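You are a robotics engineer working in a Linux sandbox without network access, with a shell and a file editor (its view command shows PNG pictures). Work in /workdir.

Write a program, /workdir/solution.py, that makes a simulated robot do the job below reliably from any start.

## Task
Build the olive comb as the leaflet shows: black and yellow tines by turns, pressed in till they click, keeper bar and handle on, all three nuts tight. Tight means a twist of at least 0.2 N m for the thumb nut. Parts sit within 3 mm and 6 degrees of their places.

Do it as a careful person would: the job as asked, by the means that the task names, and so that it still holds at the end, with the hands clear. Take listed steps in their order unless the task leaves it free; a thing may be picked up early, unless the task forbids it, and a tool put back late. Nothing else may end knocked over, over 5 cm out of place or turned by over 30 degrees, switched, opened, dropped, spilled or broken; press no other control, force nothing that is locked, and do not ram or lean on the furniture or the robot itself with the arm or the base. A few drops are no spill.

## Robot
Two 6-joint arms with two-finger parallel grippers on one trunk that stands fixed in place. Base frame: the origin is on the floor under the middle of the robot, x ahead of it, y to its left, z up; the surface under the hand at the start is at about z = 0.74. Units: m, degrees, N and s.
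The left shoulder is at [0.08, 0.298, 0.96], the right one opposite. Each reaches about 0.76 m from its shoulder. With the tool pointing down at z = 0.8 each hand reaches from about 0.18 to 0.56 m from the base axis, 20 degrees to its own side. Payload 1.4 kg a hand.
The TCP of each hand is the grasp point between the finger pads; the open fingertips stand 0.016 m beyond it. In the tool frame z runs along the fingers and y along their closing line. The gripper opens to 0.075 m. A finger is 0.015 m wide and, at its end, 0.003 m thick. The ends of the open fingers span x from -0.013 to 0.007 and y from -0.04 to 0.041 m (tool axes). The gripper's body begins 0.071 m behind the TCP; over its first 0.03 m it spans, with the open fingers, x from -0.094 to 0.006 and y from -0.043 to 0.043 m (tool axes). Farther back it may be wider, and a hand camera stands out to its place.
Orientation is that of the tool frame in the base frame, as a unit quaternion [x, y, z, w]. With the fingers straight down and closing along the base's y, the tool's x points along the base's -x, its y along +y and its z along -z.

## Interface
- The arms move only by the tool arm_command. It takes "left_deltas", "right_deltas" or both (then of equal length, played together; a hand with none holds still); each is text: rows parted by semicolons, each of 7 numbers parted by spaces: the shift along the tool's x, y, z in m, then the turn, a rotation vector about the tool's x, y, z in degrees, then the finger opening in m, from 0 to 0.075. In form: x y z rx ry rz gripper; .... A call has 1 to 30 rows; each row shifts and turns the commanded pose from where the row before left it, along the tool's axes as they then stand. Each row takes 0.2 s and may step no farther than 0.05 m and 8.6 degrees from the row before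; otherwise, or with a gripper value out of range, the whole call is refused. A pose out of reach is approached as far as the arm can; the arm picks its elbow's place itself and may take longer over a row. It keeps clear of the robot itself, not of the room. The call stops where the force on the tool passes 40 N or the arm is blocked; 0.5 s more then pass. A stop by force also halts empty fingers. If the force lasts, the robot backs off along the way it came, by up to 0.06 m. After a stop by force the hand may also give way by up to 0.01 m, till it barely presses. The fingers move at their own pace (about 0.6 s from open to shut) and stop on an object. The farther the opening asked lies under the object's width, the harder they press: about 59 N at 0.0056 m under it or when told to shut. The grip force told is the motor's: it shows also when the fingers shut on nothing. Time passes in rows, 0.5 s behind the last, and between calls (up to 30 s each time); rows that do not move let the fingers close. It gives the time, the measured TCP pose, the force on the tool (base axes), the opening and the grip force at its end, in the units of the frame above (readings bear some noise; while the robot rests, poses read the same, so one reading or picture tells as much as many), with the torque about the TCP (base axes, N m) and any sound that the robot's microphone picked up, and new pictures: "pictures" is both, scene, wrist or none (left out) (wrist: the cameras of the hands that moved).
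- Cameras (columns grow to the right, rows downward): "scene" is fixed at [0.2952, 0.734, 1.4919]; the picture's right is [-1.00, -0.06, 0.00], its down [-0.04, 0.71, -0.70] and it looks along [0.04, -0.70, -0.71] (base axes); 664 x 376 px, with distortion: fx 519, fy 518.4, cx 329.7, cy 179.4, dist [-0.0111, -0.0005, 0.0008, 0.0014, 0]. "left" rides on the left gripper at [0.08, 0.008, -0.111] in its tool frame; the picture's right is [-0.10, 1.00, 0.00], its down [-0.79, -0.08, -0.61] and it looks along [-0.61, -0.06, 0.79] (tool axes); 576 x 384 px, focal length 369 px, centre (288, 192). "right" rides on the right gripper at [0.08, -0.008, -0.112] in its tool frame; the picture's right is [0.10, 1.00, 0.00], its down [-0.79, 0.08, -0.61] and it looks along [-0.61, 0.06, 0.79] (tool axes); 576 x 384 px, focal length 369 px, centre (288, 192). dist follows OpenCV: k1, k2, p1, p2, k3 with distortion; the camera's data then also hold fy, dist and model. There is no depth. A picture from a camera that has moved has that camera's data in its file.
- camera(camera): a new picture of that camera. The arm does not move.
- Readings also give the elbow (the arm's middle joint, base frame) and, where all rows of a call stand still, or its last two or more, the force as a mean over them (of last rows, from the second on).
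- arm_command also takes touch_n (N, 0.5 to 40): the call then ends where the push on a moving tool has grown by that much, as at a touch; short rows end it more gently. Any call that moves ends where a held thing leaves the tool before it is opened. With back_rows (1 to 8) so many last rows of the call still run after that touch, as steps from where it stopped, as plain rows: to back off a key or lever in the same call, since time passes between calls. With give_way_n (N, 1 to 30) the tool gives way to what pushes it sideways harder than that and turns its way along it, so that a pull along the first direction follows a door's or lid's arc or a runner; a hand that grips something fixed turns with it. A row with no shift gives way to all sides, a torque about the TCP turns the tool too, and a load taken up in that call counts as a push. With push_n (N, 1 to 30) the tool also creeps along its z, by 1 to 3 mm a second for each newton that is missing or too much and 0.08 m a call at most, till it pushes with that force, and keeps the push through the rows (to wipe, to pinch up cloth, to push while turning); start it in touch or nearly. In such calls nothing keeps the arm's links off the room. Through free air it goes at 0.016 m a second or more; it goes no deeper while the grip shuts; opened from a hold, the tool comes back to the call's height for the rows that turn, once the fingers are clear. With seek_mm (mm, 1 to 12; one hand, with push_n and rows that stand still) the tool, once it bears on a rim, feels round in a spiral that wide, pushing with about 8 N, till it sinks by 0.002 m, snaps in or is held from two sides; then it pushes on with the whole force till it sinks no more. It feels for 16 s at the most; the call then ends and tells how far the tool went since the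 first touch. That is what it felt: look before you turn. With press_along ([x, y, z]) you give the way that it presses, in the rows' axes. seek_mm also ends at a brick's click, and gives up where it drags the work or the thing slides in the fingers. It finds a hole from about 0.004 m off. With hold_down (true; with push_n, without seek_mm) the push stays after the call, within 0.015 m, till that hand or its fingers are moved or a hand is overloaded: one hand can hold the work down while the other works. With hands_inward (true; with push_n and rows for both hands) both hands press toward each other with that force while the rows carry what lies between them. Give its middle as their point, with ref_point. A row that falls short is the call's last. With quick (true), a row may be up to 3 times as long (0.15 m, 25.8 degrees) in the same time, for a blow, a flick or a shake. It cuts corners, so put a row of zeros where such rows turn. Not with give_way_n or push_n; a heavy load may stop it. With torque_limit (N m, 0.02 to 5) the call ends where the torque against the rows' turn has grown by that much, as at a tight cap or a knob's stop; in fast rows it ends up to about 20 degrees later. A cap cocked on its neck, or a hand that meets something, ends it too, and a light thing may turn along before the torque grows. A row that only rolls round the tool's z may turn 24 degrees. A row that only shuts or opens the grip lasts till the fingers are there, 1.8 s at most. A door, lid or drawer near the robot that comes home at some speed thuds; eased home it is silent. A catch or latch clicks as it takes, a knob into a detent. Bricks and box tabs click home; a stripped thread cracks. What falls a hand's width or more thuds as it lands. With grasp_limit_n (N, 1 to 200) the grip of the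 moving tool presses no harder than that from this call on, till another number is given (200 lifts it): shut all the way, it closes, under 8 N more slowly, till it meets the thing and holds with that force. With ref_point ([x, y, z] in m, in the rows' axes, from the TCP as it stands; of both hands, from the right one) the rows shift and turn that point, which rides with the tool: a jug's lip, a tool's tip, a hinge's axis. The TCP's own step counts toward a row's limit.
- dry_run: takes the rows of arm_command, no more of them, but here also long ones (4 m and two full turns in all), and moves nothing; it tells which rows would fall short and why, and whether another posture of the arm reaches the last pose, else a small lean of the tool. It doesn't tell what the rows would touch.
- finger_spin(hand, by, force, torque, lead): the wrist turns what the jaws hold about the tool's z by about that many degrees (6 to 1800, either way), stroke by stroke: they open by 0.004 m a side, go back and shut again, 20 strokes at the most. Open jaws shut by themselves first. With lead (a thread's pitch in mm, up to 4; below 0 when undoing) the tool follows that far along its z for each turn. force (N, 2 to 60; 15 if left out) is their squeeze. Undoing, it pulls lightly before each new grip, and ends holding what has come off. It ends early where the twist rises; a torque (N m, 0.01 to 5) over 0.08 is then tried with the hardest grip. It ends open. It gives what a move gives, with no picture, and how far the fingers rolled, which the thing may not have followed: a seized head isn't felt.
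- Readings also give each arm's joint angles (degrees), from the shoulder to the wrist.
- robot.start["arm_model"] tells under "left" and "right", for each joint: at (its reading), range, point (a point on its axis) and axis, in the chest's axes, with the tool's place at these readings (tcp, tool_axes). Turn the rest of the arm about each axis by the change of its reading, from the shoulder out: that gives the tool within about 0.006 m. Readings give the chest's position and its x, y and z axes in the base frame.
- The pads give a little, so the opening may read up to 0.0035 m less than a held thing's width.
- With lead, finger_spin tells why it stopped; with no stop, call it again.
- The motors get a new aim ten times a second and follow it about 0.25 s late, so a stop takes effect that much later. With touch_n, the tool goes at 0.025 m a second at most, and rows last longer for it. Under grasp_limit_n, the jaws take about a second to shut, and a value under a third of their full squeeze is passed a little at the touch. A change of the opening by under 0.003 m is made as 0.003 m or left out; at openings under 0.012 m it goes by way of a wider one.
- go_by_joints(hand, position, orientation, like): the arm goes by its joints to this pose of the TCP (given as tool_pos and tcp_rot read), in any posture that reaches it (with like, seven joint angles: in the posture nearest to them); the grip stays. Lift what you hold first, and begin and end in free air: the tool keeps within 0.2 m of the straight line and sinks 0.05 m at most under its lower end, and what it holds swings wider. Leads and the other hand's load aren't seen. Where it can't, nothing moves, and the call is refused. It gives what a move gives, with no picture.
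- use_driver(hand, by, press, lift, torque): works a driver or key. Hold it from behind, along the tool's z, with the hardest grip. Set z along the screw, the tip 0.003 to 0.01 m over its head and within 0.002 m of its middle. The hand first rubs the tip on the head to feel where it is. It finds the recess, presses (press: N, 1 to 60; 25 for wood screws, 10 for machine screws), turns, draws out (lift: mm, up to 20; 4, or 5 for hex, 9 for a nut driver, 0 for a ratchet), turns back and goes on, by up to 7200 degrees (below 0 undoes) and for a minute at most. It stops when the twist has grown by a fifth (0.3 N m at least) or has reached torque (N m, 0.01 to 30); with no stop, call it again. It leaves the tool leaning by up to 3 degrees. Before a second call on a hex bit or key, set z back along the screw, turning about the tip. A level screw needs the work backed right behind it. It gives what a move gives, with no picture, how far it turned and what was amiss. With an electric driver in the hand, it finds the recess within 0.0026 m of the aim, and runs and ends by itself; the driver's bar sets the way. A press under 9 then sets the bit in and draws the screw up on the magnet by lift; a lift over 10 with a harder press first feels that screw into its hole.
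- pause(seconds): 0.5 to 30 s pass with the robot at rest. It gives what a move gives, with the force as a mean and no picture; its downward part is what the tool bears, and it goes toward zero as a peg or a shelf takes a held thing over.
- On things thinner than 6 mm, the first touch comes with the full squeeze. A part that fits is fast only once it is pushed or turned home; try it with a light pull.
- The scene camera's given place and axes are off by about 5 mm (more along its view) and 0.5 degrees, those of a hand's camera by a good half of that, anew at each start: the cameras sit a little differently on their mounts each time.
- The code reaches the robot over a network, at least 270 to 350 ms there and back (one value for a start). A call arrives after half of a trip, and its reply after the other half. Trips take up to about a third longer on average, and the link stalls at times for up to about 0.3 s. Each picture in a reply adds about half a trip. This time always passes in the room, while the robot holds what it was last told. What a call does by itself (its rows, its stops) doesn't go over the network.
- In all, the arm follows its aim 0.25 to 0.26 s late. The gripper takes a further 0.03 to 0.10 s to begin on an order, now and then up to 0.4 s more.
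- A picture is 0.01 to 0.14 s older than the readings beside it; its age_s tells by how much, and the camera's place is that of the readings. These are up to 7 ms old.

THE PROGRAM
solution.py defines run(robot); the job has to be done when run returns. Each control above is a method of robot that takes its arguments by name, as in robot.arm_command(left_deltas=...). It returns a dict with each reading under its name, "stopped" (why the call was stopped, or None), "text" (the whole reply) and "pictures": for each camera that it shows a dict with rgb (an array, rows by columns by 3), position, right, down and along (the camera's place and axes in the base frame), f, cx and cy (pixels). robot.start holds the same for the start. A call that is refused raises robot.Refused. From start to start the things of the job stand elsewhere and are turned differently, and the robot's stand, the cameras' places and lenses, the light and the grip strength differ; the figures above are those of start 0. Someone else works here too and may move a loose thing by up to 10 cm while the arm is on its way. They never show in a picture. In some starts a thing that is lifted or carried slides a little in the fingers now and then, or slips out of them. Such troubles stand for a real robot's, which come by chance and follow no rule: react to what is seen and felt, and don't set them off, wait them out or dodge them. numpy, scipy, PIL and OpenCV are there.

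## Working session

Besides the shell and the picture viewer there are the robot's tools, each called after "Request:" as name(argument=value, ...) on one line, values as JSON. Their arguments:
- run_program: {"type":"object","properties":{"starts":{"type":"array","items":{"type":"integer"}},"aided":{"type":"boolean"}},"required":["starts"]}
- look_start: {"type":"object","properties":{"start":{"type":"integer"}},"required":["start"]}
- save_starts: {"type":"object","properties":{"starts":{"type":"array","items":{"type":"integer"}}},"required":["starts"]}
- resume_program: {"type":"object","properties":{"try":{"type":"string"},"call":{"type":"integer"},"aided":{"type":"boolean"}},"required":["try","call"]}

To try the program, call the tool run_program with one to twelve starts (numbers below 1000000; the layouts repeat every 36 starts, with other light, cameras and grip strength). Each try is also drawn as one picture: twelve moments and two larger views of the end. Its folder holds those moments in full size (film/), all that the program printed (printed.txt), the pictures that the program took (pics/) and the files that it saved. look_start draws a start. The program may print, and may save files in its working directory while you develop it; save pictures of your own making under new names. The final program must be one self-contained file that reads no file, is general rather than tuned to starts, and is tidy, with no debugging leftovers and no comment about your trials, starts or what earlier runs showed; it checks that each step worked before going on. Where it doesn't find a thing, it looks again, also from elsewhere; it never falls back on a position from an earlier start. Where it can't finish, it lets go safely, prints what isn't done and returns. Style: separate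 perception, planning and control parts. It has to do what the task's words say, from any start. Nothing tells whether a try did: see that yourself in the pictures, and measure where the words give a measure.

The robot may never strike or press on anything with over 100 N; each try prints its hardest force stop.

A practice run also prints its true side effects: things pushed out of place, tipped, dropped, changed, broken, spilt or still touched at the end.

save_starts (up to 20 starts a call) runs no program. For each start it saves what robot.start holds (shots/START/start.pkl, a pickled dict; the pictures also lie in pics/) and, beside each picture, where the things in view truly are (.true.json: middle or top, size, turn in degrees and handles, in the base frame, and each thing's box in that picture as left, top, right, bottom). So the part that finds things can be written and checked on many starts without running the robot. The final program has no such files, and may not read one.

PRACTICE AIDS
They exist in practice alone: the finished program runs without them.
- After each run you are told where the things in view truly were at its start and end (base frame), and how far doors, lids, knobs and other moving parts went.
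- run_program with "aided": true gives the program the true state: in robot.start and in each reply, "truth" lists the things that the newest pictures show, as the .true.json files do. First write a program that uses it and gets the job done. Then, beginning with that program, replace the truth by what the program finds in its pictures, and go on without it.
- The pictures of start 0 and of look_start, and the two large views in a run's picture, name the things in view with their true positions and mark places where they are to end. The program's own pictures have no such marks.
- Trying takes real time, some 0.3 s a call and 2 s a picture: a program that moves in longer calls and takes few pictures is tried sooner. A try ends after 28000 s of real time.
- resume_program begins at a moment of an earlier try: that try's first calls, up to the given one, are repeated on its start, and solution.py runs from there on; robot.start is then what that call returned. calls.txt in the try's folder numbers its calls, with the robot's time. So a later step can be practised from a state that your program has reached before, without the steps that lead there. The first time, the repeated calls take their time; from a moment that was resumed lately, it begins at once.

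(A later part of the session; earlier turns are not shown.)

```bash
cd /workdir && ls && wc -l src/* && cat src/g_job.py
```

```text
build.py
dev
k0.py
mont.py
pics
runs
shots
solution.py
src
src_v0
src_v1
src_v2
src_v3
src_v4
src_v5_holdpart
src_v6
src_v7
start0
tab.py
v
   208 src/a_geometry.py
   297 src/b_shapes.py
   672 src/c_perception.py
   171 src/d_planning.py
   461 src/e_grips.py
   204 src/f_control.py
   562 src/g_job.py
  2575 total


# =============================================================================================
# Job: looking for things
# =============================================================================================

SEARCH_SPOTS = np.array(level([(0.3, -0.28), (0.5, -0.45), (0.5, -0.12), (0.3, 0.28), (0.5, 0.4),
                               (0.5, 0.12), (0.3, 0), (0.68, -0.25), (0.3, -0.55)], TABLE_Z))
BACK_OF_TABLE = np.array(level([(0.8, -0.15), (0.8, 0.2)], TABLE_Z + 0.1))


class Lookout:
    """Moves the cameras to find things."""

    def __init__(self, world, arms):
        self.world, self.arms = world, arms

    def survey(self, start):
        """Find all things, and what the cameras and the arms' readings are off by."""
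        world, arms = self.world, self.arms
        world.start_over()
        for side in SIDES:
            over_table = shift(0.35, ARM_BASE[side][1, 3], 0.97) @ leaning(0, 0)
            arms.travel(side, over_table, alone=False)
            world.mount[side] = fit_mount(side, [(arms.view(side), world.gap[side])])
            arms.park(side)
        for name in ("head", "bar", "handle", "rack", *NUTS):
            world.put(name, np.eye(4))
        for colour, slots in RACK_SLOTS.items():
            for tine, slot in zip((t for t in TINES if TINES[t] == colour), slots):
                world.put(tine, slot, spread(0.2, 0.1, 0.5, 0), "rack")
        scenes = [arms.view("scene"), arms.view("scene", start)]
        world.put("head", [*candidates(world, scenes, "head", WORK_AREA), on_table(0.4, 0, 0)][0])
        find_leaflet(world, scenes)
        self.find("head", scenes, "right")
        self.calibrate("right", "head", (50, -50))
        right = self.overviews(SEARCH_SPOTS[:3])
        for name in (*NUTS, "handle", "bar"):
            self.find(name, scenes[:1] + right, "right")
        left = self.overviews(SEARCH_SPOTS[3:5])
        self.find("rack", scenes[:1] + left, "left")
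        self.calibrate("left", "rack", (50, -50))
        self.link_arms()
        if not find_leaflet(world, scenes):
            find_leaflet(world, self.overviews(BACK_OF_TABLE))
        find_table(world, scenes[:1] + right + left)

    def overviews(self, spots):
        return list(filter(None, [self.view_of(spot, 0.42) for spot in spots]))

    def calibrate(self, side, name, rolls):
        """Look at a thing from several sides, which shows what the arm's readings are off by."""
        for roll in rolls:
            self.spot(side, name, self.world.pose(name), 0.3, roll * DEG)

    def link_arms(self):
        """Let the arms look at the head by turns, which ties together what the two of them see."""
        world, head = self.world, self.world.pose("head")
        view = self.view_of(head[:3, 3], 0.3, "left")
        if not (view and recognise(world, view, "head", head, unmoved=True)):
            raise Lost("head")
        self.calibrate("left", "head", [-50])
        view = self.view_of(head[:3, 3], 0.3, "right")
        if not (view and track(world, view, "head")):
            raise Lost("head")

    def view_of(self, point, distance, side=None, roll=0.0):
        """A view of a point from a hand's camera, or None."""
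        side = side or next(filter(self.world.held, SIDES), nearer_side(point))
        tool = viewpoint(self.world, side, point, distance, roll)
        if tool is None:
            return None
        self.arms.travel(side, tool)
        return self.arms.view(side)

    def spot(self, side, name, middle, distance, roll=0.0):
        """A view towards a pose in which a thing was made out, or None."""
        world, view = self.world, self.view_of(middle[:3, 3], distance, side, roll)
        if view and (track(world, view, name) or recognise(world, view, name, world.pose(name))):
            return view
        return None

    def searching_views(self, first):
        yield first
        self.arms.park_idle()
        yield [self.arms.view("scene")]
        for spot in SEARCH_SPOTS:
            yield [self.view_of(spot, 0.4, roll=25 * DEG)]

    def find(self, name, first, side=None):
        """Search for a thing in some first views and then all over, and make sure from near."""
        for views in self.searching_views(first):
            for place in candidates(self.world, filter(None, views), name, WORK_AREA)[:2]:
                near = self.view_of(place[:3, 3], 0.32, side)
                if near and recognise(self.world, near, name, place):
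                    return
        raise Lost(name)

    def find_again(self, name, side=None):
        world, before = self.world, self.world.pose(name)
        view = self.view_of(before[:3, 3], 0.36, side)
        if not (view and (recognise(world, view, name, before) or track(world, view, name))):
            self.find(name, [view], side)

    def review(self, side, point):
        """Make sure that no loose part has been moved from round about a point."""
        view = self.view_of(point, 0.33, side)
        for name in self.world.loose_parts() if view else ():
            if track(self.world, view, name) is False:
                raise Lost(name)

    def glance(self, side, name):
        """Look at a thing, and at what the hand holds, from where the hand is.

        Tells whether the thing showed well.
        """
        view = self.arms.view(side)
        if self.world.held(side):
            track(self.world, view, self.world.held(side))
        before = self.world.pose(name)
        seen = track(self.world, view, name)
        if not seen and stretch(self.world.joints[side]) > 0.1:
            seen = recognise(self.world, view, name, before, unmoved=True) or seen
        if seen is False or displacement(name, before, self.world.pose(name)) > 14 * MM:
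            raise Lost(name)
        return seen

    def make_sure(self, side, name):
        """Glance at a thing; if that leaves doubt, look at it from a better place."""
        before = self.world.pose(name)
        if not self.glance(side, name):
            self.find_again(name, side)
            if displacement(name, before, self.world.pose(name)) > 14 * MM:
                raise Lost(name)

    def sits(self, side, step):
        """Whether a part shows on its seat."""
        for roll in (0, 50 * DEG, -50 * DEG):
            view = self.spot(side, "head", self.world.pose(step.name), 0.24, roll)
            height = view and height_over_seat(self.world, view, step.name, step.seat)
            if height is not None and height < 3 * MM:
                return True
        return False


# =============================================================================================
# Job: handling things
# =============================================================================================

CARRY_Z = TABLE_Z + 15 * MM
POISED_Z = TABLE_Z + 36 * MM     # open fingers are just above the things that lie on the table
HOVER = 5 * MM
FEELING = [shift(radius * MM * np.cos(2.4 * i), radius * MM * np.sin(2.4 * i))
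           for i, radius in enumerate([0, 0, 0, *np.linspace(0.8, 2.6, 9)])]
STIRRING = [shift(radius * MM * np.cos(4.5 * radius), radius * MM * np.sin(4.5 * radius))
            for radius in 4 * np.sqrt(np.linspace(0, 1, 30))]
LIGHT_PUSH = 4


class Hands:
    """Takes things, one at a time, and puts them where they should go."""

    def __init__(self, world, arms, lookout):
        self.world, self.arms, self.lookout = world, arms, lookout
        self.side, self.grip, self.origin = "left", None, None
        self.intent = np.eye(4)     # the tool pose that the last move was for

    @property
    def load(self):
        return self.world.held(self.side)

    @property
    def leading_point(self):
        """The point of the load that has to find its seat, in the tool's frame."""
        return (self.world.place[self.load] @ shift(y=HANDLE_HOLE * (self.load == "handle")))[:3, 3]

    def reach_for(self, side, name, hold, opening, back, alone=True):
        """Bring the open fingers round a thing, guided by the hand's camera."""
        world, arms, base = self.world, self.arms, self.world.parent[name] or name

        def tool():
            return world.pose(name) @ hold

        self.intent = tool()
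        least = TABLE_Z if length(arms.miss(side, world.pose(name))) < 50 * MM else TRAVEL_Z
        arms.travel(side, stand_off(world, side, tool(), back), least, alone)
        self.lookout.make_sure(side, base)
        self.side, arms.opening[side] = side, opening
        if base == name:
            arms.travel(side, raised(world, side, tool(), POISED_Z), TABLE_Z, alone)
            self.lookout.glance(side, name)
            arms.settle(side, raised(world, side, tool(), POISED_Z), 3 * MM)
        arms.travel(side, tool(), TABLE_Z, alone)
        if base not in ("head", *NUTS):     # these show badly from so near
            self.lookout.glance(side, base)
        if length(arms.miss(side, tool()) * [1, 1, 0.7]) > 7 * MM:
            raise Lost(base)
        arms.settle(side, tool(), 1.2 * MM)

    def take(self, name, choice):
        """Grip a thing as planned."""
        world, arms, grips = self.world, self.arms, GRIPS[name]
        side, grip, turned = SIDES[choice[0]], choice[1], grips.turns[choice[2]]
        hold, width, base = grips.tools[grip, 0], grips.widths[grip], world.parent[name] or name
        self.reach_for(side, name, turned @ hold, width + TAKING, 70 * MM)
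        arms.set_fingers(side, 0)
        world.jostle(base, TOUCHED)
        if abs(world.gap[side] - width + MM) > 3 * MM:
            arms.set_fingers(side, width + TAKING)
            raise Lost(base)
        self.grip, self.origin = grip, (world.parent[name], world.place[name])
        world.put(name, world.pose(name) @ turned)
        world.clasp(name, side, hold, GRIPPED)

    def best_turn(self, place, rise):
        """Of the turns that leave the load alike, the one that suits the hand at a place."""
        costs = costs_at(self.world, self.load, place, LEAVING, rise)
        choice = cheapest(costs[SIDES.index(self.side), self.grip])
        if not choice:
            raise Trouble(f"the place of the {self.load} is out of reach")
        return GRIPS[self.load].turns[choice]

    def set_down(self, place):
        """Lay the load on the table."""
        tool = place @ self.best_turn(place, 0.0) @ inverse(self.world.place[self.load])
        self.arms.travel(self.side, shift(z=HOVER) @ tool, CARRY_Z)
        self.arms.glide(self.side, shift(z=-MM) @ tool, 6 * MM, free=False)
        self.let_go(None, place)

    def insert(self, base, seat, rise, enough):
        """Let the load down onto its seat on another thing, feeling round till it sinks enough."""
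        world, arms, side, name = self.world, self.arms, self.side, self.load
        seat = seat @ self.best_turn(world.pose(base) @ seat, rise)

        def tool(height):
            return shift(z=height) @ world.pose(base) @ seat @ inverse(world.place[name])

        def sink(aside):
            """Lower the load till it meets something; returns how far above its seat that is."""
            for height in [*np.arange(rise - 10 * MM, 8 * MM, -22 * MM), -MM]:
                if arms.miss(side, tool(0))[2] > height:
                    arms.glide(side, aside @ tool(height), 6 * MM, free=False)
                if arms.miss(side, tool(0))[2] > height + 5 * MM:
                    break
            return arms.miss(side, tool(0))[2]

        self.intent = tool(0)
        for count, aside in enumerate(FEELING):
            if count % 4 == 0:
                offsets = (25 * MM, 45 * MM) if name == "bar" else (55 * MM, 0)
                arms.travel(side, stand_off(world, side, tool(rise + HOVER), *offsets), CARRY_Z)
                self.lookout.make_sure(side, base)
                arms.travel(side, tool(rise + HOVER), CARRY_Z)
                arms.settle(side, tool(rise + HOVER), 2 * MM, self.leading_point)
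            self.lookout.glance(side, base)
            arms.settle(side, aside @ tool(rise + HOVER), 0.8 * MM, self.leading_point)
            above = sink(aside)
            if above > enough and name == "handle":
                arms.bear_down(side, STIRRING @ tool(above), world.pose(side)[:3, 3], LIGHT_PUSH)
                world.jostle(base, 2 * TOUCHED)
                above = sink(aside)
            if above < enough:
                return
            world.jostle(base, TOUCHED / 2)
            arms.glide(side, aside @ tool(rise + HOVER))
        raise Trouble(f"the {name} does not go onto its seat")

    def let_go(self, base, place):
        """Open the fingers, and note where the load now is."""
        world, name = self.world, self.load
        world.put(name, place, SEATED if base else np.zeros(6), base)
        world.jostle(base or name, TOUCHED if base else NUDGED)
        self.arms.set_fingers(self.side, GRIPS[name].widths[self.grip] + LEAVING)

    def put_back(self):
        base, place = self.origin
        if base:
            self.insert(base, place, TINE_PEG, 5 * MM)
            self.let_go(base, place)
        else:
            self.set_down(place)

    def move(self, name, place):
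        """Take a thing to another place on the table."""
        choice = plan_grip(self.world, name, place)
        if not choice:
            raise Trouble(f"the {name} cannot be moved")
        self.lookout.review(SIDES[choice[0]], place[:3, 3])
        self.take(name, choice)
        self.set_down(place)
        self.lookout.find_again(name, self.side)

    def slide(self, name, side, hold, opening, way):
        """Touch a thing, and take it along the table."""
        world, arms = self.world, self.arms
        self.reach_for(side, name, shift(z=HOVER) @ hold, opening, 50 * MM)
        start = world.pose(name)
        tools = between(start, way @ start, np.linspace(-0.35, 1.2, 20).clip(0, 1)) @ hold
        push = LIGHT_PUSH * (name in NUTS) * ramp(np.arange(len(tools)), -1, 2)
        arms.glide(side, tools[0], free=False)
        arms.bear_down(side, tools, start[:3, 3], push)
        arms.glide(side, shift(z=HOVER) @ tools[-1])
        world.place[name] = way @ start
        world.jostle(name, NUDGED)
        self.lookout.find_again(name, side)

    def bring_within_reach(self, name):
        """If no hand can grip a loose part well, slide it, or take away what lies before it."""
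        for reserve in (AMPLE, SCANT, SCANT, SCANT):
            if can_take(self.world, name, reserve):
                break
            if sliding := plan_slide(self.world, name, reserve):
                self.slide(name, *sliding)
            elif reserve == SCANT and (clearing := plan_clearing(self.world, name)):
                self.move(*clearing)


# =============================================================================================
# Job: turning a nut
# =============================================================================================

THREAD = 6.5 * MM       # a nut rests on its stud this far above its seat, till it is turned
SNUG = 0.15             # N m by which the twist grows when a nut has come down
TIGHT = 0.32            # N m as they are read, which is with the wrist's friction
WRING = 30 * DEG
HOLD_DOWN = 8           # N with which the fingertips keep the clamped part down
STEADYING = 12          # N with which the other hand keeps the head from turning
EASING_IN = np.array([1 / 3, 2 / 3, 1, 1])


class NutRunner:
    """Runs a nut down its stud, stroke by stroke, and tightens it."""

    def __init__(self, hands, step):
        self.world, self.arms, self.hands, self.step = hands.world, hands.arms, hands, step
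        self.side = self.post = self.hold = self.span = None
        self.twists = []        # what the nut has borne since it became snug

    @property
    def nut(self):
        return self.world.pose(self.step.name)

    @property
    def height(self):
        return self.world.place[self.step.name][2, 3] - self.step.seat[2, 3]

    def tools(self, angles):
        return np.array([self.nut @ turn(z=-angle) @ self.hold for angle in angles])

    def bear(self, angles, forces, **options):
        return self.arms.bear_down(self.side, self.tools(angles), self.nut[:3, 3], forces, **options)

    def steady(self):
        """Choose the hand that is to turn, and poise the other over an end of the comb."""
        plan = plan_post(self.world, self.step)
        if not plan:
            raise Trouble(f"the head cannot be held for the {self.step.name}")
        self.side, hold = plan[0], inverse(self.world.pose("head")) @ plan[1]
        self.hands.reach_for(OTHER[self.side], "head", hold, GRIPS["post"].widths[0], 70 * MM)
        self.post = shift(z=-HOVER) @ self.world.pose("head") @ hold

    def aim(self):
        """Press the comb down with one hand, and put the other's open fingers round the nut."""
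        arms, name, other = self.arms, self.step.name, OTHER[self.side]
        arms.bear_down(other, [self.post] * 4, self.post[:3, 3], STEADYING * EASING_IN)
        if length(arms.miss(other, self.post)) > 14 * MM:
            raise Lost("head")
        plan = plan_stroke(self.world, self.step, self.side, self.post)
        if not plan:
            raise Trouble(f"the {name} cannot be turned where it is")
        self.hold, self.span = plan
        self.hands.reach_for(self.side, name, self.hold, NUT_WIDTH + LEAVING, 55 * MM, alone=False)

    def grip(self, squeeze):
        self.arms.set_fingers(self.side, 0, squeeze)
        if abs(self.world.gap[self.side] - NUT_WIDTH + MM) > 3 * MM:
            self.arms.set_fingers(self.side, NUT_WIDTH + LEAVING)
            raise Lost("head")

    def angle(self):
        return -yaw_of(inverse(self.nut) @ self.world.pose(self.side) @ inverse(self.hold))

    def release(self, drift, start=0.0):
        """Let go of the nut, and note how far it has gone down and the head may have turned."""
        world, name = self.world, self.step.name
        sunk = min(PITCH * (self.angle() - start) / (2 * np.pi), self.height)
        self.arms.set_fingers(self.side, NUT_WIDTH + LEAVING)
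        world.place[name] = shift(z=-sunk) @ world.place[name]
        world.loosen_about("head", self.nut, spread(1.5, 0, 0, drift))

    def stroke(self):
        """Grip the nut, turn it and let it go. Tells whether it became snug."""
        self.grip(FULL_GRIP if self.height < 1.4 * PITCH else 15)
        free = self.bear(np.arange(self.span, DEG, -15 * DEG)[::-1], 0, torque_limit=SNUG)
        snug = "torque" in (self.arms.reply["stopped"] or "")
        self.release(0.6 if free else 3)
        if not free and not snug:
            raise Trouble(f"the {self.side} arm was stopped as it turned the {self.step.name}")
        return snug

    def run_down(self):
        turned = 0.0
        for strokes in itertools.count():
            if strokes % 4 == 0:
                self.aim()
            else:
                self.roll(self.span, 0)
            if self.stroke():
                return
            turned += self.span
            if turned / (2 * np.pi) > 1.6 * THREAD / PITCH:
                raise Trouble(f"the {self.step.name} does not take the thread")

    def roll(self, start, end):
        """Turn the open fingers round the nut."""
        angles = np.linspace(start, end, round(abs(end - start) / (15 * DEG)) + 1)[1:]
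        if len(angles):
            path = self.world.joints_for(self.side, self.tools(angles))[0]
            self.arms.follow(self.side, path, quick=True)

    def wring(self):
        """Turn the snug nut on with the hardest grip. Returns the twist that it bears.

        The fingertips press the clamped part down, so that the nut does not rub on it.
        """
        self.aim()
        start = max(np.arange(0, self.span - WRING + DEG, 15 * DEG),
                    key=lambda angle: abs((turn(z=-angle - 5 * DEG) @ self.hold)[0, 1]))
        self.roll(0, start)
        self.arms.set_fingers(self.side, NUT_WIDTH + 2 * MM)
        self.hold = shift(z=-4 * MM) @ self.hold
        self.bear([start] * 4, HOLD_DOWN * EASING_IN)
        self.grip(FULL_GRIP)
        self.bear(start + WRING * ramp(np.arange(9), -1, 5), HOLD_DOWN)
        twist = self.arms.twist(self.side, self.nut[:3, 3])
        self.bear([self.angle() - 4 * DEG] * 3, np.linspace(HOLD_DOWN, 0, 3))
        self.release(4, start)
        return twist

    def tighten(self):
        self.steady()
        for _ in range(self.step.wrings + 5):
            if len(self.twists) >= self.step.wrings and self.twists[-1] >= TIGHT:
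                return
            if not self.twists:
                self.run_down()
            twist = self.wring()
            self.twists = [*self.twists, twist] if twist > SNUG else []
        raise Trouble(f"the {self.step.name} does not get tight")


# =============================================================================================
# Job: the steps
# =============================================================================================

SURVEYS, TRIES = 3, 12


class Job:
    def __init__(self, robot):
        self.start = robot.start
        self.world = World(robot.start["pictures"]["scene"])
        self.arms = Arms(robot, self.world)
        self.lookout = Lookout(self.world, self.arms)
        self.hands = Hands(self.world, self.arms, self.lookout)
        self.steps, self.runners = [], {}
        self.arranged = 0       # the number of next steps for which the things are well placed

    def build(self):
        self.look_round()
        while self.steps:
            self.persist(self.steps[0])
            self.steps.pop(0)

    def look_round(self):
        for _ in range(SURVEYS):
            try:
                self.lookout.survey(self.start)
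                self.steps = leaflet_steps(self.world)
                return
            except Trouble as new:
                trouble = new
        raise trouble

    def persist(self, step):
        """Do a step; after trouble, set right what can be set right and go on with it."""
        trouble = None
        for _ in range(TRIES):
            try:
                if isinstance(trouble, Lost):
                    self.lookout.find_again(trouble.name)
                elif trouble:
                    self.stand_back()
                return self.do(step)
            except Trouble as new:
                trouble, self.arranged = new, 0
                self.world.mishaps.append(self.hands.intent)
        raise trouble

    def arrange(self):
        for name in self.world.loose_parts():
            self.hands.bring_within_reach(name)
        moves, served = plan_arrangement(self.world, self.steps)
        for name, place in moves:
            self.hands.move(name, place)
        self.arranged = served

    def do(self, step):
        if self.arranged <= 0 and not self.hands.load:
            self.arrange()
        if self.world.parent[step.name] != "head":
            self.fit(step)
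        if step.name in NUTS:
            self.runners.setdefault(step, NutRunner(self.hands, step)).tighten()
            self.arranged = 0       # the head has crept while the nut was turned
        if step.name not in TINES and not self.lookout.sits(self.hands.side, step):
            raise Trouble(f"the {step.name} does not sit on its seat")
        self.arranged -= 1

    def fit(self, step):
        world, arms, hands, name = self.world, self.arms, self.hands, step.name
        if hands.load not in (None, name):
            hands.put_back()
        if not hands.load:
            choice = plan_grip(world, name, world.pose("head") @ step.seat, step.rise)
            if not choice:
                raise Trouble(f"the {name} or its seat is out of reach")
            hands.take(name, choice)
        clicks = arms.clicks
        hands.insert("head", step.seat, step.rise, step.enough)
        for force in (22, 29, 36) if name in TINES else ():
            if arms.clicks == clicks:
                arms.press(hands.side, world.pose(name)[:3, 3], force)
        if name in TINES and arms.clicks == clicks:
            raise Trouble(f"the {name} does not click")
        hands.let_go("head", shift(z=THREAD * (name in NUTS)) @ step.seat)

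    def stand_back(self):
        """Put back what is held, and take the empty hands clear."""
        with contextlib.suppress(Trouble):
            if self.hands.load:
                self.hands.put_back()
        self.arms.park_idle()

    def withdraw(self):
        """Stand back; what cannot be put back is laid down where it is."""
        self.stand_back()
        with contextlib.suppress(Trouble):
            if self.hands.load:
                self.arms.touch_down(self.hands.side)
                self.hands.let_go(None, self.world.pose(self.hands.load))
        self.arms.park_idle()


def run(robot):
    job = Job(robot)
    try:
        job.build()
    except (Trouble, robot.Refused) as trouble:
        undone = ", ".join(dict.fromkeys(step.name for step in job.steps)) or "the whole comb"
        print(f"Stopped because {trouble}. Not done: {undone}.")
    job.withdraw()
```

```bash
cd /workdir && cat src/e_grips.py
```

```text
# =============================================================================================
# Planning: grips
# =============================================================================================

TAKING, LEAVING = 16 * MM, 9 * MM       # how much wider than a thing the fingers open


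@dataclass(frozen=True, eq=False)
class Step:
    """A part and its seat in the head's frame."""
    name: str
    seat: np.ndarray
    rise: float         # how far above the seat it begins to engage
    enough: float       # nearer to the seat than this, it has found its way
    wrings: int = 0     # hard turns for a nut; in the first ones much of the twist is mere rubbing


class Grips:
    """The ways to hold a thing: tool poses in its frame, for each grip and each turn about its z
    that leaves the thing alike."""

    def __init__(self, shape, turns, grips):
        grips = [(tool, width, *rest) for tool, width, *rest in grips
                 if room(hand_shape(round((width + LEAVING) / MM)), tool, shape.cloud) > 2 * MM]
        self.turns = np.array([turn(z=2 * np.pi * i / turns) for i in range(turns)])
        tools, self.widths, self.costs, self.for_fitting = map(np.array, zip(*grips))
        self.tools = self.turns @ tools[:, None]


def grips_at(points, width, depth, headings, leans, best_lean=0, cost=0.0, for_fitting=True):
    """Grips whose pads meet the thing beside a point, `depth` beyond the TCP (mm, degrees).

    Those that lean much serve only to fetch a thing from afar, and not to fit it.
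    """
    return [(shift(*np.array(point) * MM) @ leaning(heading * DEG, lean * DEG)
             @ shift(z=-depth * MM), width * MM, cost + ((lean - best_lean) / 40)**2,
             for_fitting and lean - best_lean < 25)
            for point, heading, lean in grid(points, headings, leans)]


def tine_grips(height):
    """Grips for a tine that stands, and for one that has fallen."""
    fallen = [(0, 0, 32)]
    return (grips_at([(0, 0, height)], 9.4, 3, [0], (6, 14, 22, 30, 38, 46), 22)
            + grips_at(fallen, 9.4, 14.5, [0], (56, 125, 138), 90, 2)
            + grips_at(fallen, 9.4, 12.5, [0], (70, 90, 110), 90, 2)
            + grips_at(fallen, 9.4, 14.5, [0], (-42, -55), -60, 3)
            + grips_at(fallen, 9.4, 12.5, [0], (-70, -90), -90, 2))


LEANS = (-10, 0, 10, 20, 30, 40, 48)
BLOCKS = [(143, 0, 21), (-143, 0, 21)]
GRIPS = {name: Grips(SHAPES[name], turns, grips) for name, turns, grips in [
    ("head", 1, grips_at([(0, -73, 10)], 32, 10.5, (90, -90), LEANS)
     + grips_at([(0, -80, 12.5)], 32, 13, [90], [53], cost=1)
     + grips_at(BLOCKS, 25, 10.5, (0, 180), LEANS, cost=6)
     + grips_at(BLOCKS, 31, 10.5, (90, -90), LEANS, cost=2)
     + grips_at([(0, 0, 18.5)], 18.2, 11.5, (0, 180), (-10, 0, 10, 20, 30))),
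    ("bar", 2, grips_at([(0, 0, 6.5)], 24, 11.5, [0], (-6, 0, 6, 12))
     + grips_at([(0, 0, 6.5)], 24, 14, [0], (24, 36, 46))
     + grips_at([(-60, 0, 6.5), (60, 0, 6.5)], 24, 11.5, [0], (-10, 0, 10), 0, 4, False)
     + grips_at([(-120, 0, 6.5), (120, 0, 6.5)], 24, 11.5, [0], (-10, 0, 10), 0, 8, False)),
    ("handle", 1, grips_at([(0, 22, 13)], 26, 7, [90], (-10, 0, 10))
     + grips_at([(0, 22, 13)], 26, 7, [-90], (10, 20, 30), 15)
     + grips_at([(0, 22, 13), (0, -5, 13)], 26, 7, (90, -90), (-30, -20, *LEANS), 0, 0, False)),
    *[(name, 24, grips_at([(0, 0, 11.5)], 27, 9.5, [0], LEANS, 10)
       + grips_at([(0, 0, 12.5)], 27, 13, [0], [53], 10)) for name in NUTS],
    *[(name, 24, tine_grips(40 if colour == YELLOW else 56)) for name, colour in TINES.items()]]}
GRIPS["post"] = Grips(SHAPES[NUTS[0]], 12,     # the fingertips hover, ready to press on a nut's top
                      grips_at([(4, 0, 26)], 14, 16, [0], (15, 32, 46, 58), 45))


def crowding(name, place, points, wider):
    """What the nearness of points and table costs each way to hold a thing: [grip, turn]."""
    grips = GRIPS[name]
    points = points[length(points - place[:3, 3]) < 0.35]
    clear = np.zeros(grips.tools.shape[:2])
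    for grip, tools in enumerate(place @ grips.tools):
        hand = hand_shape(round(grips.widths[grip] / MM), round(wider / MM))
        over_table = apply(tools, hand.corners)[..., 2].min(1) > TABLE_Z
        for index in np.flatnonzero(over_table & (abs(tools[:, 2, 1]) < 0.3)):
            clear[grip, index] = room(hand, tools[index], points)
    return np.where(clear > 2 * MM, 3 * ramp(clear, 10 * MM, 0)**2, np.inf)


def hold_costs(world, name, places, crowded, reserve, rise=0.0):
    """What it costs to hold a thing at these places and above them: [place, side, grip, turn]."""
    grips = GRIPS[name]
    costs = np.full((len(places), len(SIDES), *crowded.shape), np.inf, np.float32)
    free = np.isfinite(crowded) & (grips.for_fitting[:, None] | (rise == 0))
    tools = places[:, None] @ grips.tools[free]
    own = (crowded + grips.costs[:, None] / 2)[free]
    for index, side in enumerate(SIDES):
        costs[:, index, free] = own + np.max([effort(world, side, shift(z=z) @ tools, reserve)
                                              for z in {0.0, rise}], 0)
    return costs


def costs_at(world, name, place, wider, rise=0.0, reserve=SCANT):
    """What it costs to hold a thing at one place among the other things: [side, grip, turn]."""
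    crowded = crowding(name, place, obstacles(moved(world, name, place), [name]), wider)
    return hold_costs(world, name, place[None], crowded, reserve, rise)[0]


def taking_costs(world, name, reserve=SCANT):
    """What it costs to take a thing from where it is."""
    rise = LIFT * (world.parent[name] == "rack")
    return costs_at(world, name, world.pose(name), TAKING, rise, reserve)


def cheapest(costs):
    """The index of the least cost, or None if all are infinite."""
    return np.unravel_index(costs.argmin(), costs.shape) if np.isfinite(costs).any() else None


def plan_grip(world, name, target, rise=0.0):
    """The (side, grip, turn) with which to take a thing that is to go to a target, or None."""
    leaving = costs_at(world, name, target, LEAVING, rise).min(-1, keepdims=True)
    return cheapest(taking_costs(world, name) + leaving)


def can_take(world, name, reserve=SCANT):
    return bool(cheapest(taking_costs(world, name, reserve)))


STROKES = {8: 0.0, 6: 0.7, 4: 2.0}      # a stroke's length in turns of a nut's grips, and its cost
TURNING_HAND = np.array([point for point in grid(*[range(-120, 121, 15)] * 2, range(15, 240, 15))
                         if np.hypot(*point[:2]) <= min(30 + point[2], 120)]) * MM


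def stroke_costs(world, nuts, holding, posts, reserve):
    """From the costs of holding a nut at these places, those of turning it clockwise while the
    other hand is at its post: [place, side, grip, turn, stroke].

    Short of its end, a stroke has to pass a hold with the fingertips over the part under the nut.
    """
    tools = GRIPS[NUTS[0]].tools
    apart = np.stack([wrist_room(world, {side: nuts[:, None, None] @ tools,
                                         OTHER[side]: posts[:, index, None, None]})
                      for index, side in enumerate(SIDES)], 1)
    holding = (holding + 25 * (1 + tools[..., 2, 2])    # a leaning hand feels less
               + np.where(apart > 8 * MM + reserve / 2, 4 * ramp(apart, 50 * MM, 0)**2, np.inf))
    crosswise = np.where(abs(tools[..., 0, 1]) > 0.7, 0, np.inf)
    return np.stack([cost + np.max([np.roll(holding, i, -1) for i in range(count + 1)], 0)
                     + np.min([np.roll(crosswise, i, -1) for i in range(count - 1)], 0)
                     for count, cost in STROKES.items()], -1)


def best_posts(world, seat, places, reserve, without=()):
    """How the other hand best holds an end of the head down at these places, while a nut is turned
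    on a seat: costs and tool poses, [place, side that turns]. Each hand keeps to its own side."""
    head, costs, tools = world.pose("head"), [], []
    points = np.vstack([obstacles(world, without), apply(head @ seat, TURNING_HAND)])
    nuts = [world.place[name][0, 3] for name in NUTS if world.parent[name] == "head"]
    for stud in BAR_STUDS:
        bare = all(abs(x - stud.x) > NUT_WIDTH for x in nuts)
        end = shift(stud.x, stud.y, stud.seat - NUT_HEIGHT * bare)
        leftward = places[:, 1, :3] @ unit((end - seat)[:3, 3] * [1, 1, 0])
        crowded = crowding("post", head @ end, points, 0)
        costs.append(np.where(np.outer(leftward, [1, -1])[..., None, None] > 0.35,
                              hold_costs(world, "post", places @ end, crowded, reserve), np.inf))
        tools.append(end @ GRIPS["post"].tools)
    tools = np.reshape(tools, (-1, 4, 4))
    costs = np.stack(costs, 2).reshape(len(places), len(SIDES), len(tools))[:, ::-1]
    return costs.min(-1), places[:, None] @ tools[costs.argmin(-1)]


def turning_costs(world, step, posts):
    """What it costs to turn a nut with the head where it is: [side, grip, turn, stroke]."""
    nut = world.pose("head") @ step.seat
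    holding = costs_at(world, step.name, nut, LEAVING)
    return stroke_costs(world, nut[None], holding[None], posts[None], SCANT)[0]


def plan_post(world, step):
    """The side that is to turn a nut, and the other hand's post; or None."""
    (costs,), (posts,) = best_posts(world, step.seat, world.pose("head")[None], SCANT)
    choice = cheapest(costs + turning_costs(world, step, posts).min((1, 2, 3)))
    return choice and (SIDES[choice[0]], posts[choice])


def plan_stroke(world, step, side, post):
    """The first hold and the angle of a stroke that turns a nut, or None."""
    choice = cheapest(turning_costs(world, step, np.array([post, post]))[SIDES.index(side)])
    return choice and (GRIPS[step.name].tools[choice[:2]], list(STROKES)[choice[2]] * 15 * DEG)


# =============================================================================================
# Planning: places on the table
# =============================================================================================

FINGER_ROOM = 25 * MM
SETTING_DOWN = 7 * MM           # by which the head may miss its place


def moved(world, name, place, parent=None):
    """The world as it will be with a thing in another place."""
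    then = world.fork()
    then.put(name, place, parent=parent)
    return then


def foreseen(world, station, steps):
    """The world as it will be with the head at a station and these steps done."""
    then = moved(world, "head", station)
    for step in steps:
        then.put(step.name, step.seat, parent="head")
    return then


def footprint(name, place=np.eye(4)):
    return thinned(apply(place, SHAPES[name].cloud) * [1, 1, 0], 12 * MM)


def outline(world, name):
    """The footprint of a thing with all that is on it, in its frame."""
    return np.vstack([footprint(part, world.relative(part, name))
                      for part in world.family(name) if part in (name, "handle")])


def gaps(world, names, places, points):
    """How far, seen from above, points keep from these things at each of their places."""
    under = [footprint(name, world.pose(name)) for name in names if name in world.place]
    tree = cKDTree(np.vstack(under + [np.zeros((1, 3))])[:, :2])
    return tree.query(apply(places, points)[..., :2], distance_upper_bound=0.08)[0].min(-1)


def overhang(world, places, points):
    """How far points reach beyond what is known to be table, at each of their places."""
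    spots = apply(places, points)[..., :2]
    return np.maximum(world.table[0] - spots, spots - world.table[1]).max((-1, -2))


def table_places(world, name, spacing, yaws):
    """Places all over the table at which a thing would be well supported."""
    xs, ys = (np.arange(low, high, spacing) for low, high in zip(*world.table))
    places = on_table(*np.transpose(grid(xs, ys, yaws))) @ LYING[name]
    return places[overhang(world, places, 0.9 * footprint(name)) < 0]


def station_costs(world, places, steps, reserve):
    """The places at which the head could stand for these steps, and what each of them costs."""
    here = world.pose("head")
    later = foreseen(world, here, steps)

    def elsewhere():
        return (places != here).any((1, 2))

    costs = (4.0 * elsewhere() + 3 * length(places[:, :2, 3] - here[:2, 3])
             + 0.5 * abs(wrap(yaw_of(places) - yaw_of(here))))
    points = outline(later, "head")
    if later.parent["handle"] == "head":
        costs[overhang(world, places, apply(HANDLE_SEAT, np.array([[0, 20 * MM, 0]]))) > 0] = np.inf
    for name, least, enough in (("rack", 12 * MM, 40 * MM), ("leaflet", 20 * MM, 70 * MM)):
        gap = gaps(world, [name], places, points)
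        costs += np.where(gap > least, 2 * ramp(gap, enough, least), np.inf)
    places, costs = places[np.isfinite(costs)], costs[np.isfinite(costs)]
    costs += 3 * ramp(overhang(world, places, np.zeros((1, 3))), -70 * MM, -15 * MM)**2
    for name in world.loose_parts():
        in_the_way = gaps(world, [name], places, points) < FINGER_ROOM
        costs[in_the_way] += 1.5 if can_take(world, name) else np.inf

    def reserves():
        return reserve + SETTING_DOWN * elsewhere()[:, None]

    def off_head(then):
        return set(SHAPES) - set(then.family("head"))

    def holding(name, seat, then, rise):
        crowded = crowding(name, here @ seat, obstacles(then, off_head(then) | {name}), LEAVING)
        return hold_costs(world, name, places @ seat, crowded, reserves(), rise)

    def steadying(seat):
        return best_posts(later, seat, places, reserves(), off_head(later))

    for seat in {step.name: step.seat for step in steps if step.name in NUTS}.values():
        costs += steadying(seat)[0].min(1) / 4
    for index in sorted(range(len(steps)), key=lambda i: GRIPS[steps[i].name].tools.size):
        step = steps[index]
        best = np.argsort(costs)[:min(np.isfinite(costs).sum(),
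                                      2000000 // GRIPS[step.name].tools.size)]
        places, costs = places[best], costs[best]
        then = foreseen(world, here, steps[:index])
        held = holding(step.name, step.seat, then, step.rise)
        if step.name in NUTS:
            post_costs, posts = steadying(step.seat)
            held = (stroke_costs(world, places @ step.seat, held, posts, reserve).min(-1)
                    + post_costs[..., None, None] / 4)
        if world.parent[step.name] == "rack":
            held = (held + taking_costs(world, step.name, reserve).min(-1, keepdims=True)) / 3
        costs = costs + held.min((1, 2, 3))
    moving = (holding("head", np.eye(4), world, 0.0) + taking_costs(world, "head")).min((1, 2, 3))
    costs = costs + elsewhere() * np.minimum(moving / 2, 6)
    return places[np.isfinite(costs)], costs[np.isfinite(costs)]


def stations(world, steps):
    """Places for the head, each with the first steps that it is good for; the best come first."""
    places = np.concatenate([world.pose("head")[None],
                             table_places(world, "head", 20 * MM, np.arange(0, 360, 10) * DEG)])
    breaks = [i for i, step in enumerate(steps) if step.name in ("bar", "handle") and i > 0]
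    counts = sorted({len(steps), *breaks}, reverse=True)
    for reserve, count in dict.fromkeys(grid((AMPLE, SCANT), counts) + grid((AMPLE, SCANT), [1])):
        good, costs = station_costs(world, places, steps[:count], reserve)
        for index in np.argsort(costs)[[i for i in (0, 1, 3, 8, 20, 50) if i < len(costs)]]:
            yield good[index], steps[:count]


def halts(world, then, name, onward):
    """Free places to which a thing can go now, and from which it can go on later.

    `then` is the later world, and `onward` what each side and grip will cost at the far end.
    """
    yaws = [0] if name in NUTS else np.arange(0, 360, 20) * DEG
    places = table_places(world, name, 25 * MM, yaws)
    others = set(SHAPES) - set(world.family(name))
    points = SHAPES[name].cloud[::5] if name in TINES else outline(world, name)
    gap = np.min([gaps(state, others, places, points) for state in (world, then)], 0)
    places, gap = places[gap > FINGER_ROOM], gap[gap > FINGER_ROOM]
    alone = crowding(name, on_table(0, 0, 0) @ LYING[name], np.zeros((1, 3)), TAKING)
    there = hold_costs(world, name, places, alone, AMPLE).min(-1)
    taken = taking_costs(world, name).min(-1)
    costs = ((there + taken).min((1, 2)) + (there + onward).min((1, 2))
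             + 2 * ramp(gap, 80 * MM, 0) + length(places[:, :3, 3] - world.pose(name)[:3, 3]))
    for _ in range(12):
        if not np.isfinite(costs).any():
            break
        place = places[costs.argmin()]
        costs[length(places[:, :3, 3] - place[:3, 3]) < 40 * MM] += 1
        later = costs_at(then, name, place, TAKING).min(-1) + onward
        if cheapest(later) and plan_grip(world, name, place):
            yield place


def touches(name, way):
    """The ways to slide a thing: where to touch, from under its middle, the hold and the opening.

    The fingertips go behind it. A nut may lie too far off for that, but is light enough to go
    along under the flat of a finger. A hand on its side can lean more, and so it reaches farther.
    """
    if name in NUTS:
        return [(shift(z=SHAPES[name].corners[:, 2].max()),
                 leaning(0, 76 * DEG) @ turn(z=roll * np.pi / 2)
                 @ shift(2 * MM, roll * (OPEN / 2 + 4 * MM), -8 * MM), OPEN) for roll in (1, -1)]
    return [(shift(*(-way * behind * MM), 7 * MM),
             leaning(0, lean * DEG) @ turn(z=roll * np.pi / 2) @ shift(z=-16 * MM),
             0 if roll else 40 * MM)
            for lean, roll in grid((0, 20, -20), [0]) + grid((30, 40, 48), (1, -1))
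            for behind in (26, 36, 48, 60, 72)]


def plan_slide(world, name, reserve=SCANT):
    """The side, hold, opening and shift that slide a thing to where it can be gripped, or None."""
    place, others = world.pose(name), set(SHAPES) - {name}
    side, around = nearer_side(place[:3, 3]), obstacles(world, [name])
    way = unit(np.array([0.45, ARM_BASE[side][1, 3]]) - place[:2, 3])
    far = next((far for far in np.arange(20, 150, 25) * MM
                if can_take(moved(world, name, shift(*(way * far)) @ place), name, reserve)), None)
    if far is None:
        return None
    slide = shift(*(way * (far + 20 * MM)))
    passed = between(place, slide @ place, np.linspace(0.3, 1, 6))
    if gaps(world, others, passed, footprint(name)).min() < 8 * MM:
        return None
    for aside, (touch, hold, opening) in grid((0, 12, -12, 25, -25), touches(name, way)):
        tool = shift(*place[:3, 3]) @ touch @ turn(z=bearing(side, place[:3, 3]) + aside * DEG) @ hold
        tools, hand = between(tool, slide @ tool, (0, 0.5, 1)), hand_shape(round(opening / MM))
        if (in_reach(world, side, tools, reserve).all()
                and all(room(hand, tool, around) > 8 * MM for tool in tools)
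                and (name in NUTS or room(hand, tool, obstacles(world, others)) > 5 * MM)):
            return side, inverse(place) @ tool, opening, slide
    return None


def plan_clearing(world, name):
    """The (thing, place) move that lets a hand get at a thing behind it, or None."""
    def gets_at(then):
        return can_take(then, name) or plan_slide(then, name)

    for other in [*world.loose_parts(), "head"]:
        if other != name and gets_at(moved(world, other, np.eye(4))):
            for place in halts(world, world, other, 0.0):
                if gets_at(moved(world, other, place)):
                    return other, place
    return None


def plan_arrangement(world, steps):
    """The (thing, place) moves that bring the first steps within reach, and how many of them."""
    for station, served in stations(world, steps):
        moves = moves_for(world.fork(), station, served)
        if moves is not None:
            return moves, len(served)
    raise Trouble(f"the {steps[0].name} cannot be brought to its place")


def fitting_costs(world, step):
    """What it costs each side and grip to fit a part; with an ample reserve, if any of them can."""
    for reserve in (AMPLE, SCANT):
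        costs = costs_at(world, step.name, world.pose("head") @ step.seat, LEAVING, step.rise, reserve)
        if cheapest(costs) and step.name not in TINES:      # a tine cannot change hands
            break
    return costs.min(-1)


def moves_for(world, station, steps):
    """The moves that take the head to a station and have the parts at hand there, or None."""
    moves, names = [], [step.name for step in steps]
    for name in dict.fromkeys([names[0], *world.loose_parts()]):
        index = names.index(name) if name in names else len(names)
        then, onward = foreseen(world, station, steps[:index]), 0.0
        if name in names:
            onward = fitting_costs(then, steps[index])
            if not cheapest(onward) or (name in NUTS and not plan_post(then, steps[index])):
                return None
        if world.parent[name] == "head":
            continue
        clear = gaps(then, then.family("head"), world.pose(name), SHAPES[name].cloud) > 15 * MM
        at_hand = {reserve: clear and (name not in names or cheapest(
            taking_costs(then, name, reserve).min(-1) + onward)) for reserve in (SCANT, AMPLE)}
        if at_hand[SCANT if name in TINES else AMPLE]:
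            continue
        halt = next(halts(world, then, name, onward), None)
        if halt is not None:
            moves.append((name, halt))
            world.put(name, halt)
        elif not at_hand[SCANT]:
            return None
    if (station == world.pose("head")).all():
        return moves
    if not plan_grip(world, "head", station):
        onward = costs_at(world, "head", station, LEAVING).min(-1)
        moves.append(("head", next(halts(world, world, "head", onward), None)))
        if moves[-1][1] is None:
            return None
    return moves + [("head", station)]


def leaflet_steps(world):
    """The parts in the leaflet's order. Of like parts, the one nearest the head comes first.

    The bar's first nut is gone over again, once the second holds the bar flat.
    """
    def nearest_first(names):
        return sorted(names, key=lambda name: length(world.relative(name, "head")[:3, 3]))

    def onto(name, stud, wrings):
        seat = shift(stud.x, stud.y, stud.seat) @ turn(z=stud.heading)
        return Step(name, seat, stud.top - stud.seat, 10 * MM, wrings)

    tines = [Step(name, shift(x, 0, SOCKET_TOP), TINE_PEG, 6.5 * MM)
             for colour, sockets in ((YELLOW, SOCKET_X[1::2]), (BLACK, SOCKET_X[::2]))
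             for name, x in zip(nearest_first(t for t in TINES if TINES[t] == colour), sockets)]
    first, second, last = nearest_first(NUTS)
    return [*tines,
            Step("bar", BAR_SEAT, SOCKET_TOP + TINE_HEIGHT[BLACK] - BAR_SEAT[2, 3], 9 * MM),
            onto(first, BAR_STUDS[0], 2), onto(second, BAR_STUDS[1], 4), onto(first, BAR_STUDS[0], 2),
            Step("handle", HANDLE_SEAT, HANDLE_STUD.top - 7 * MM, 5.5 * MM),
            onto(last, HANDLE_STUD, 4)]
```

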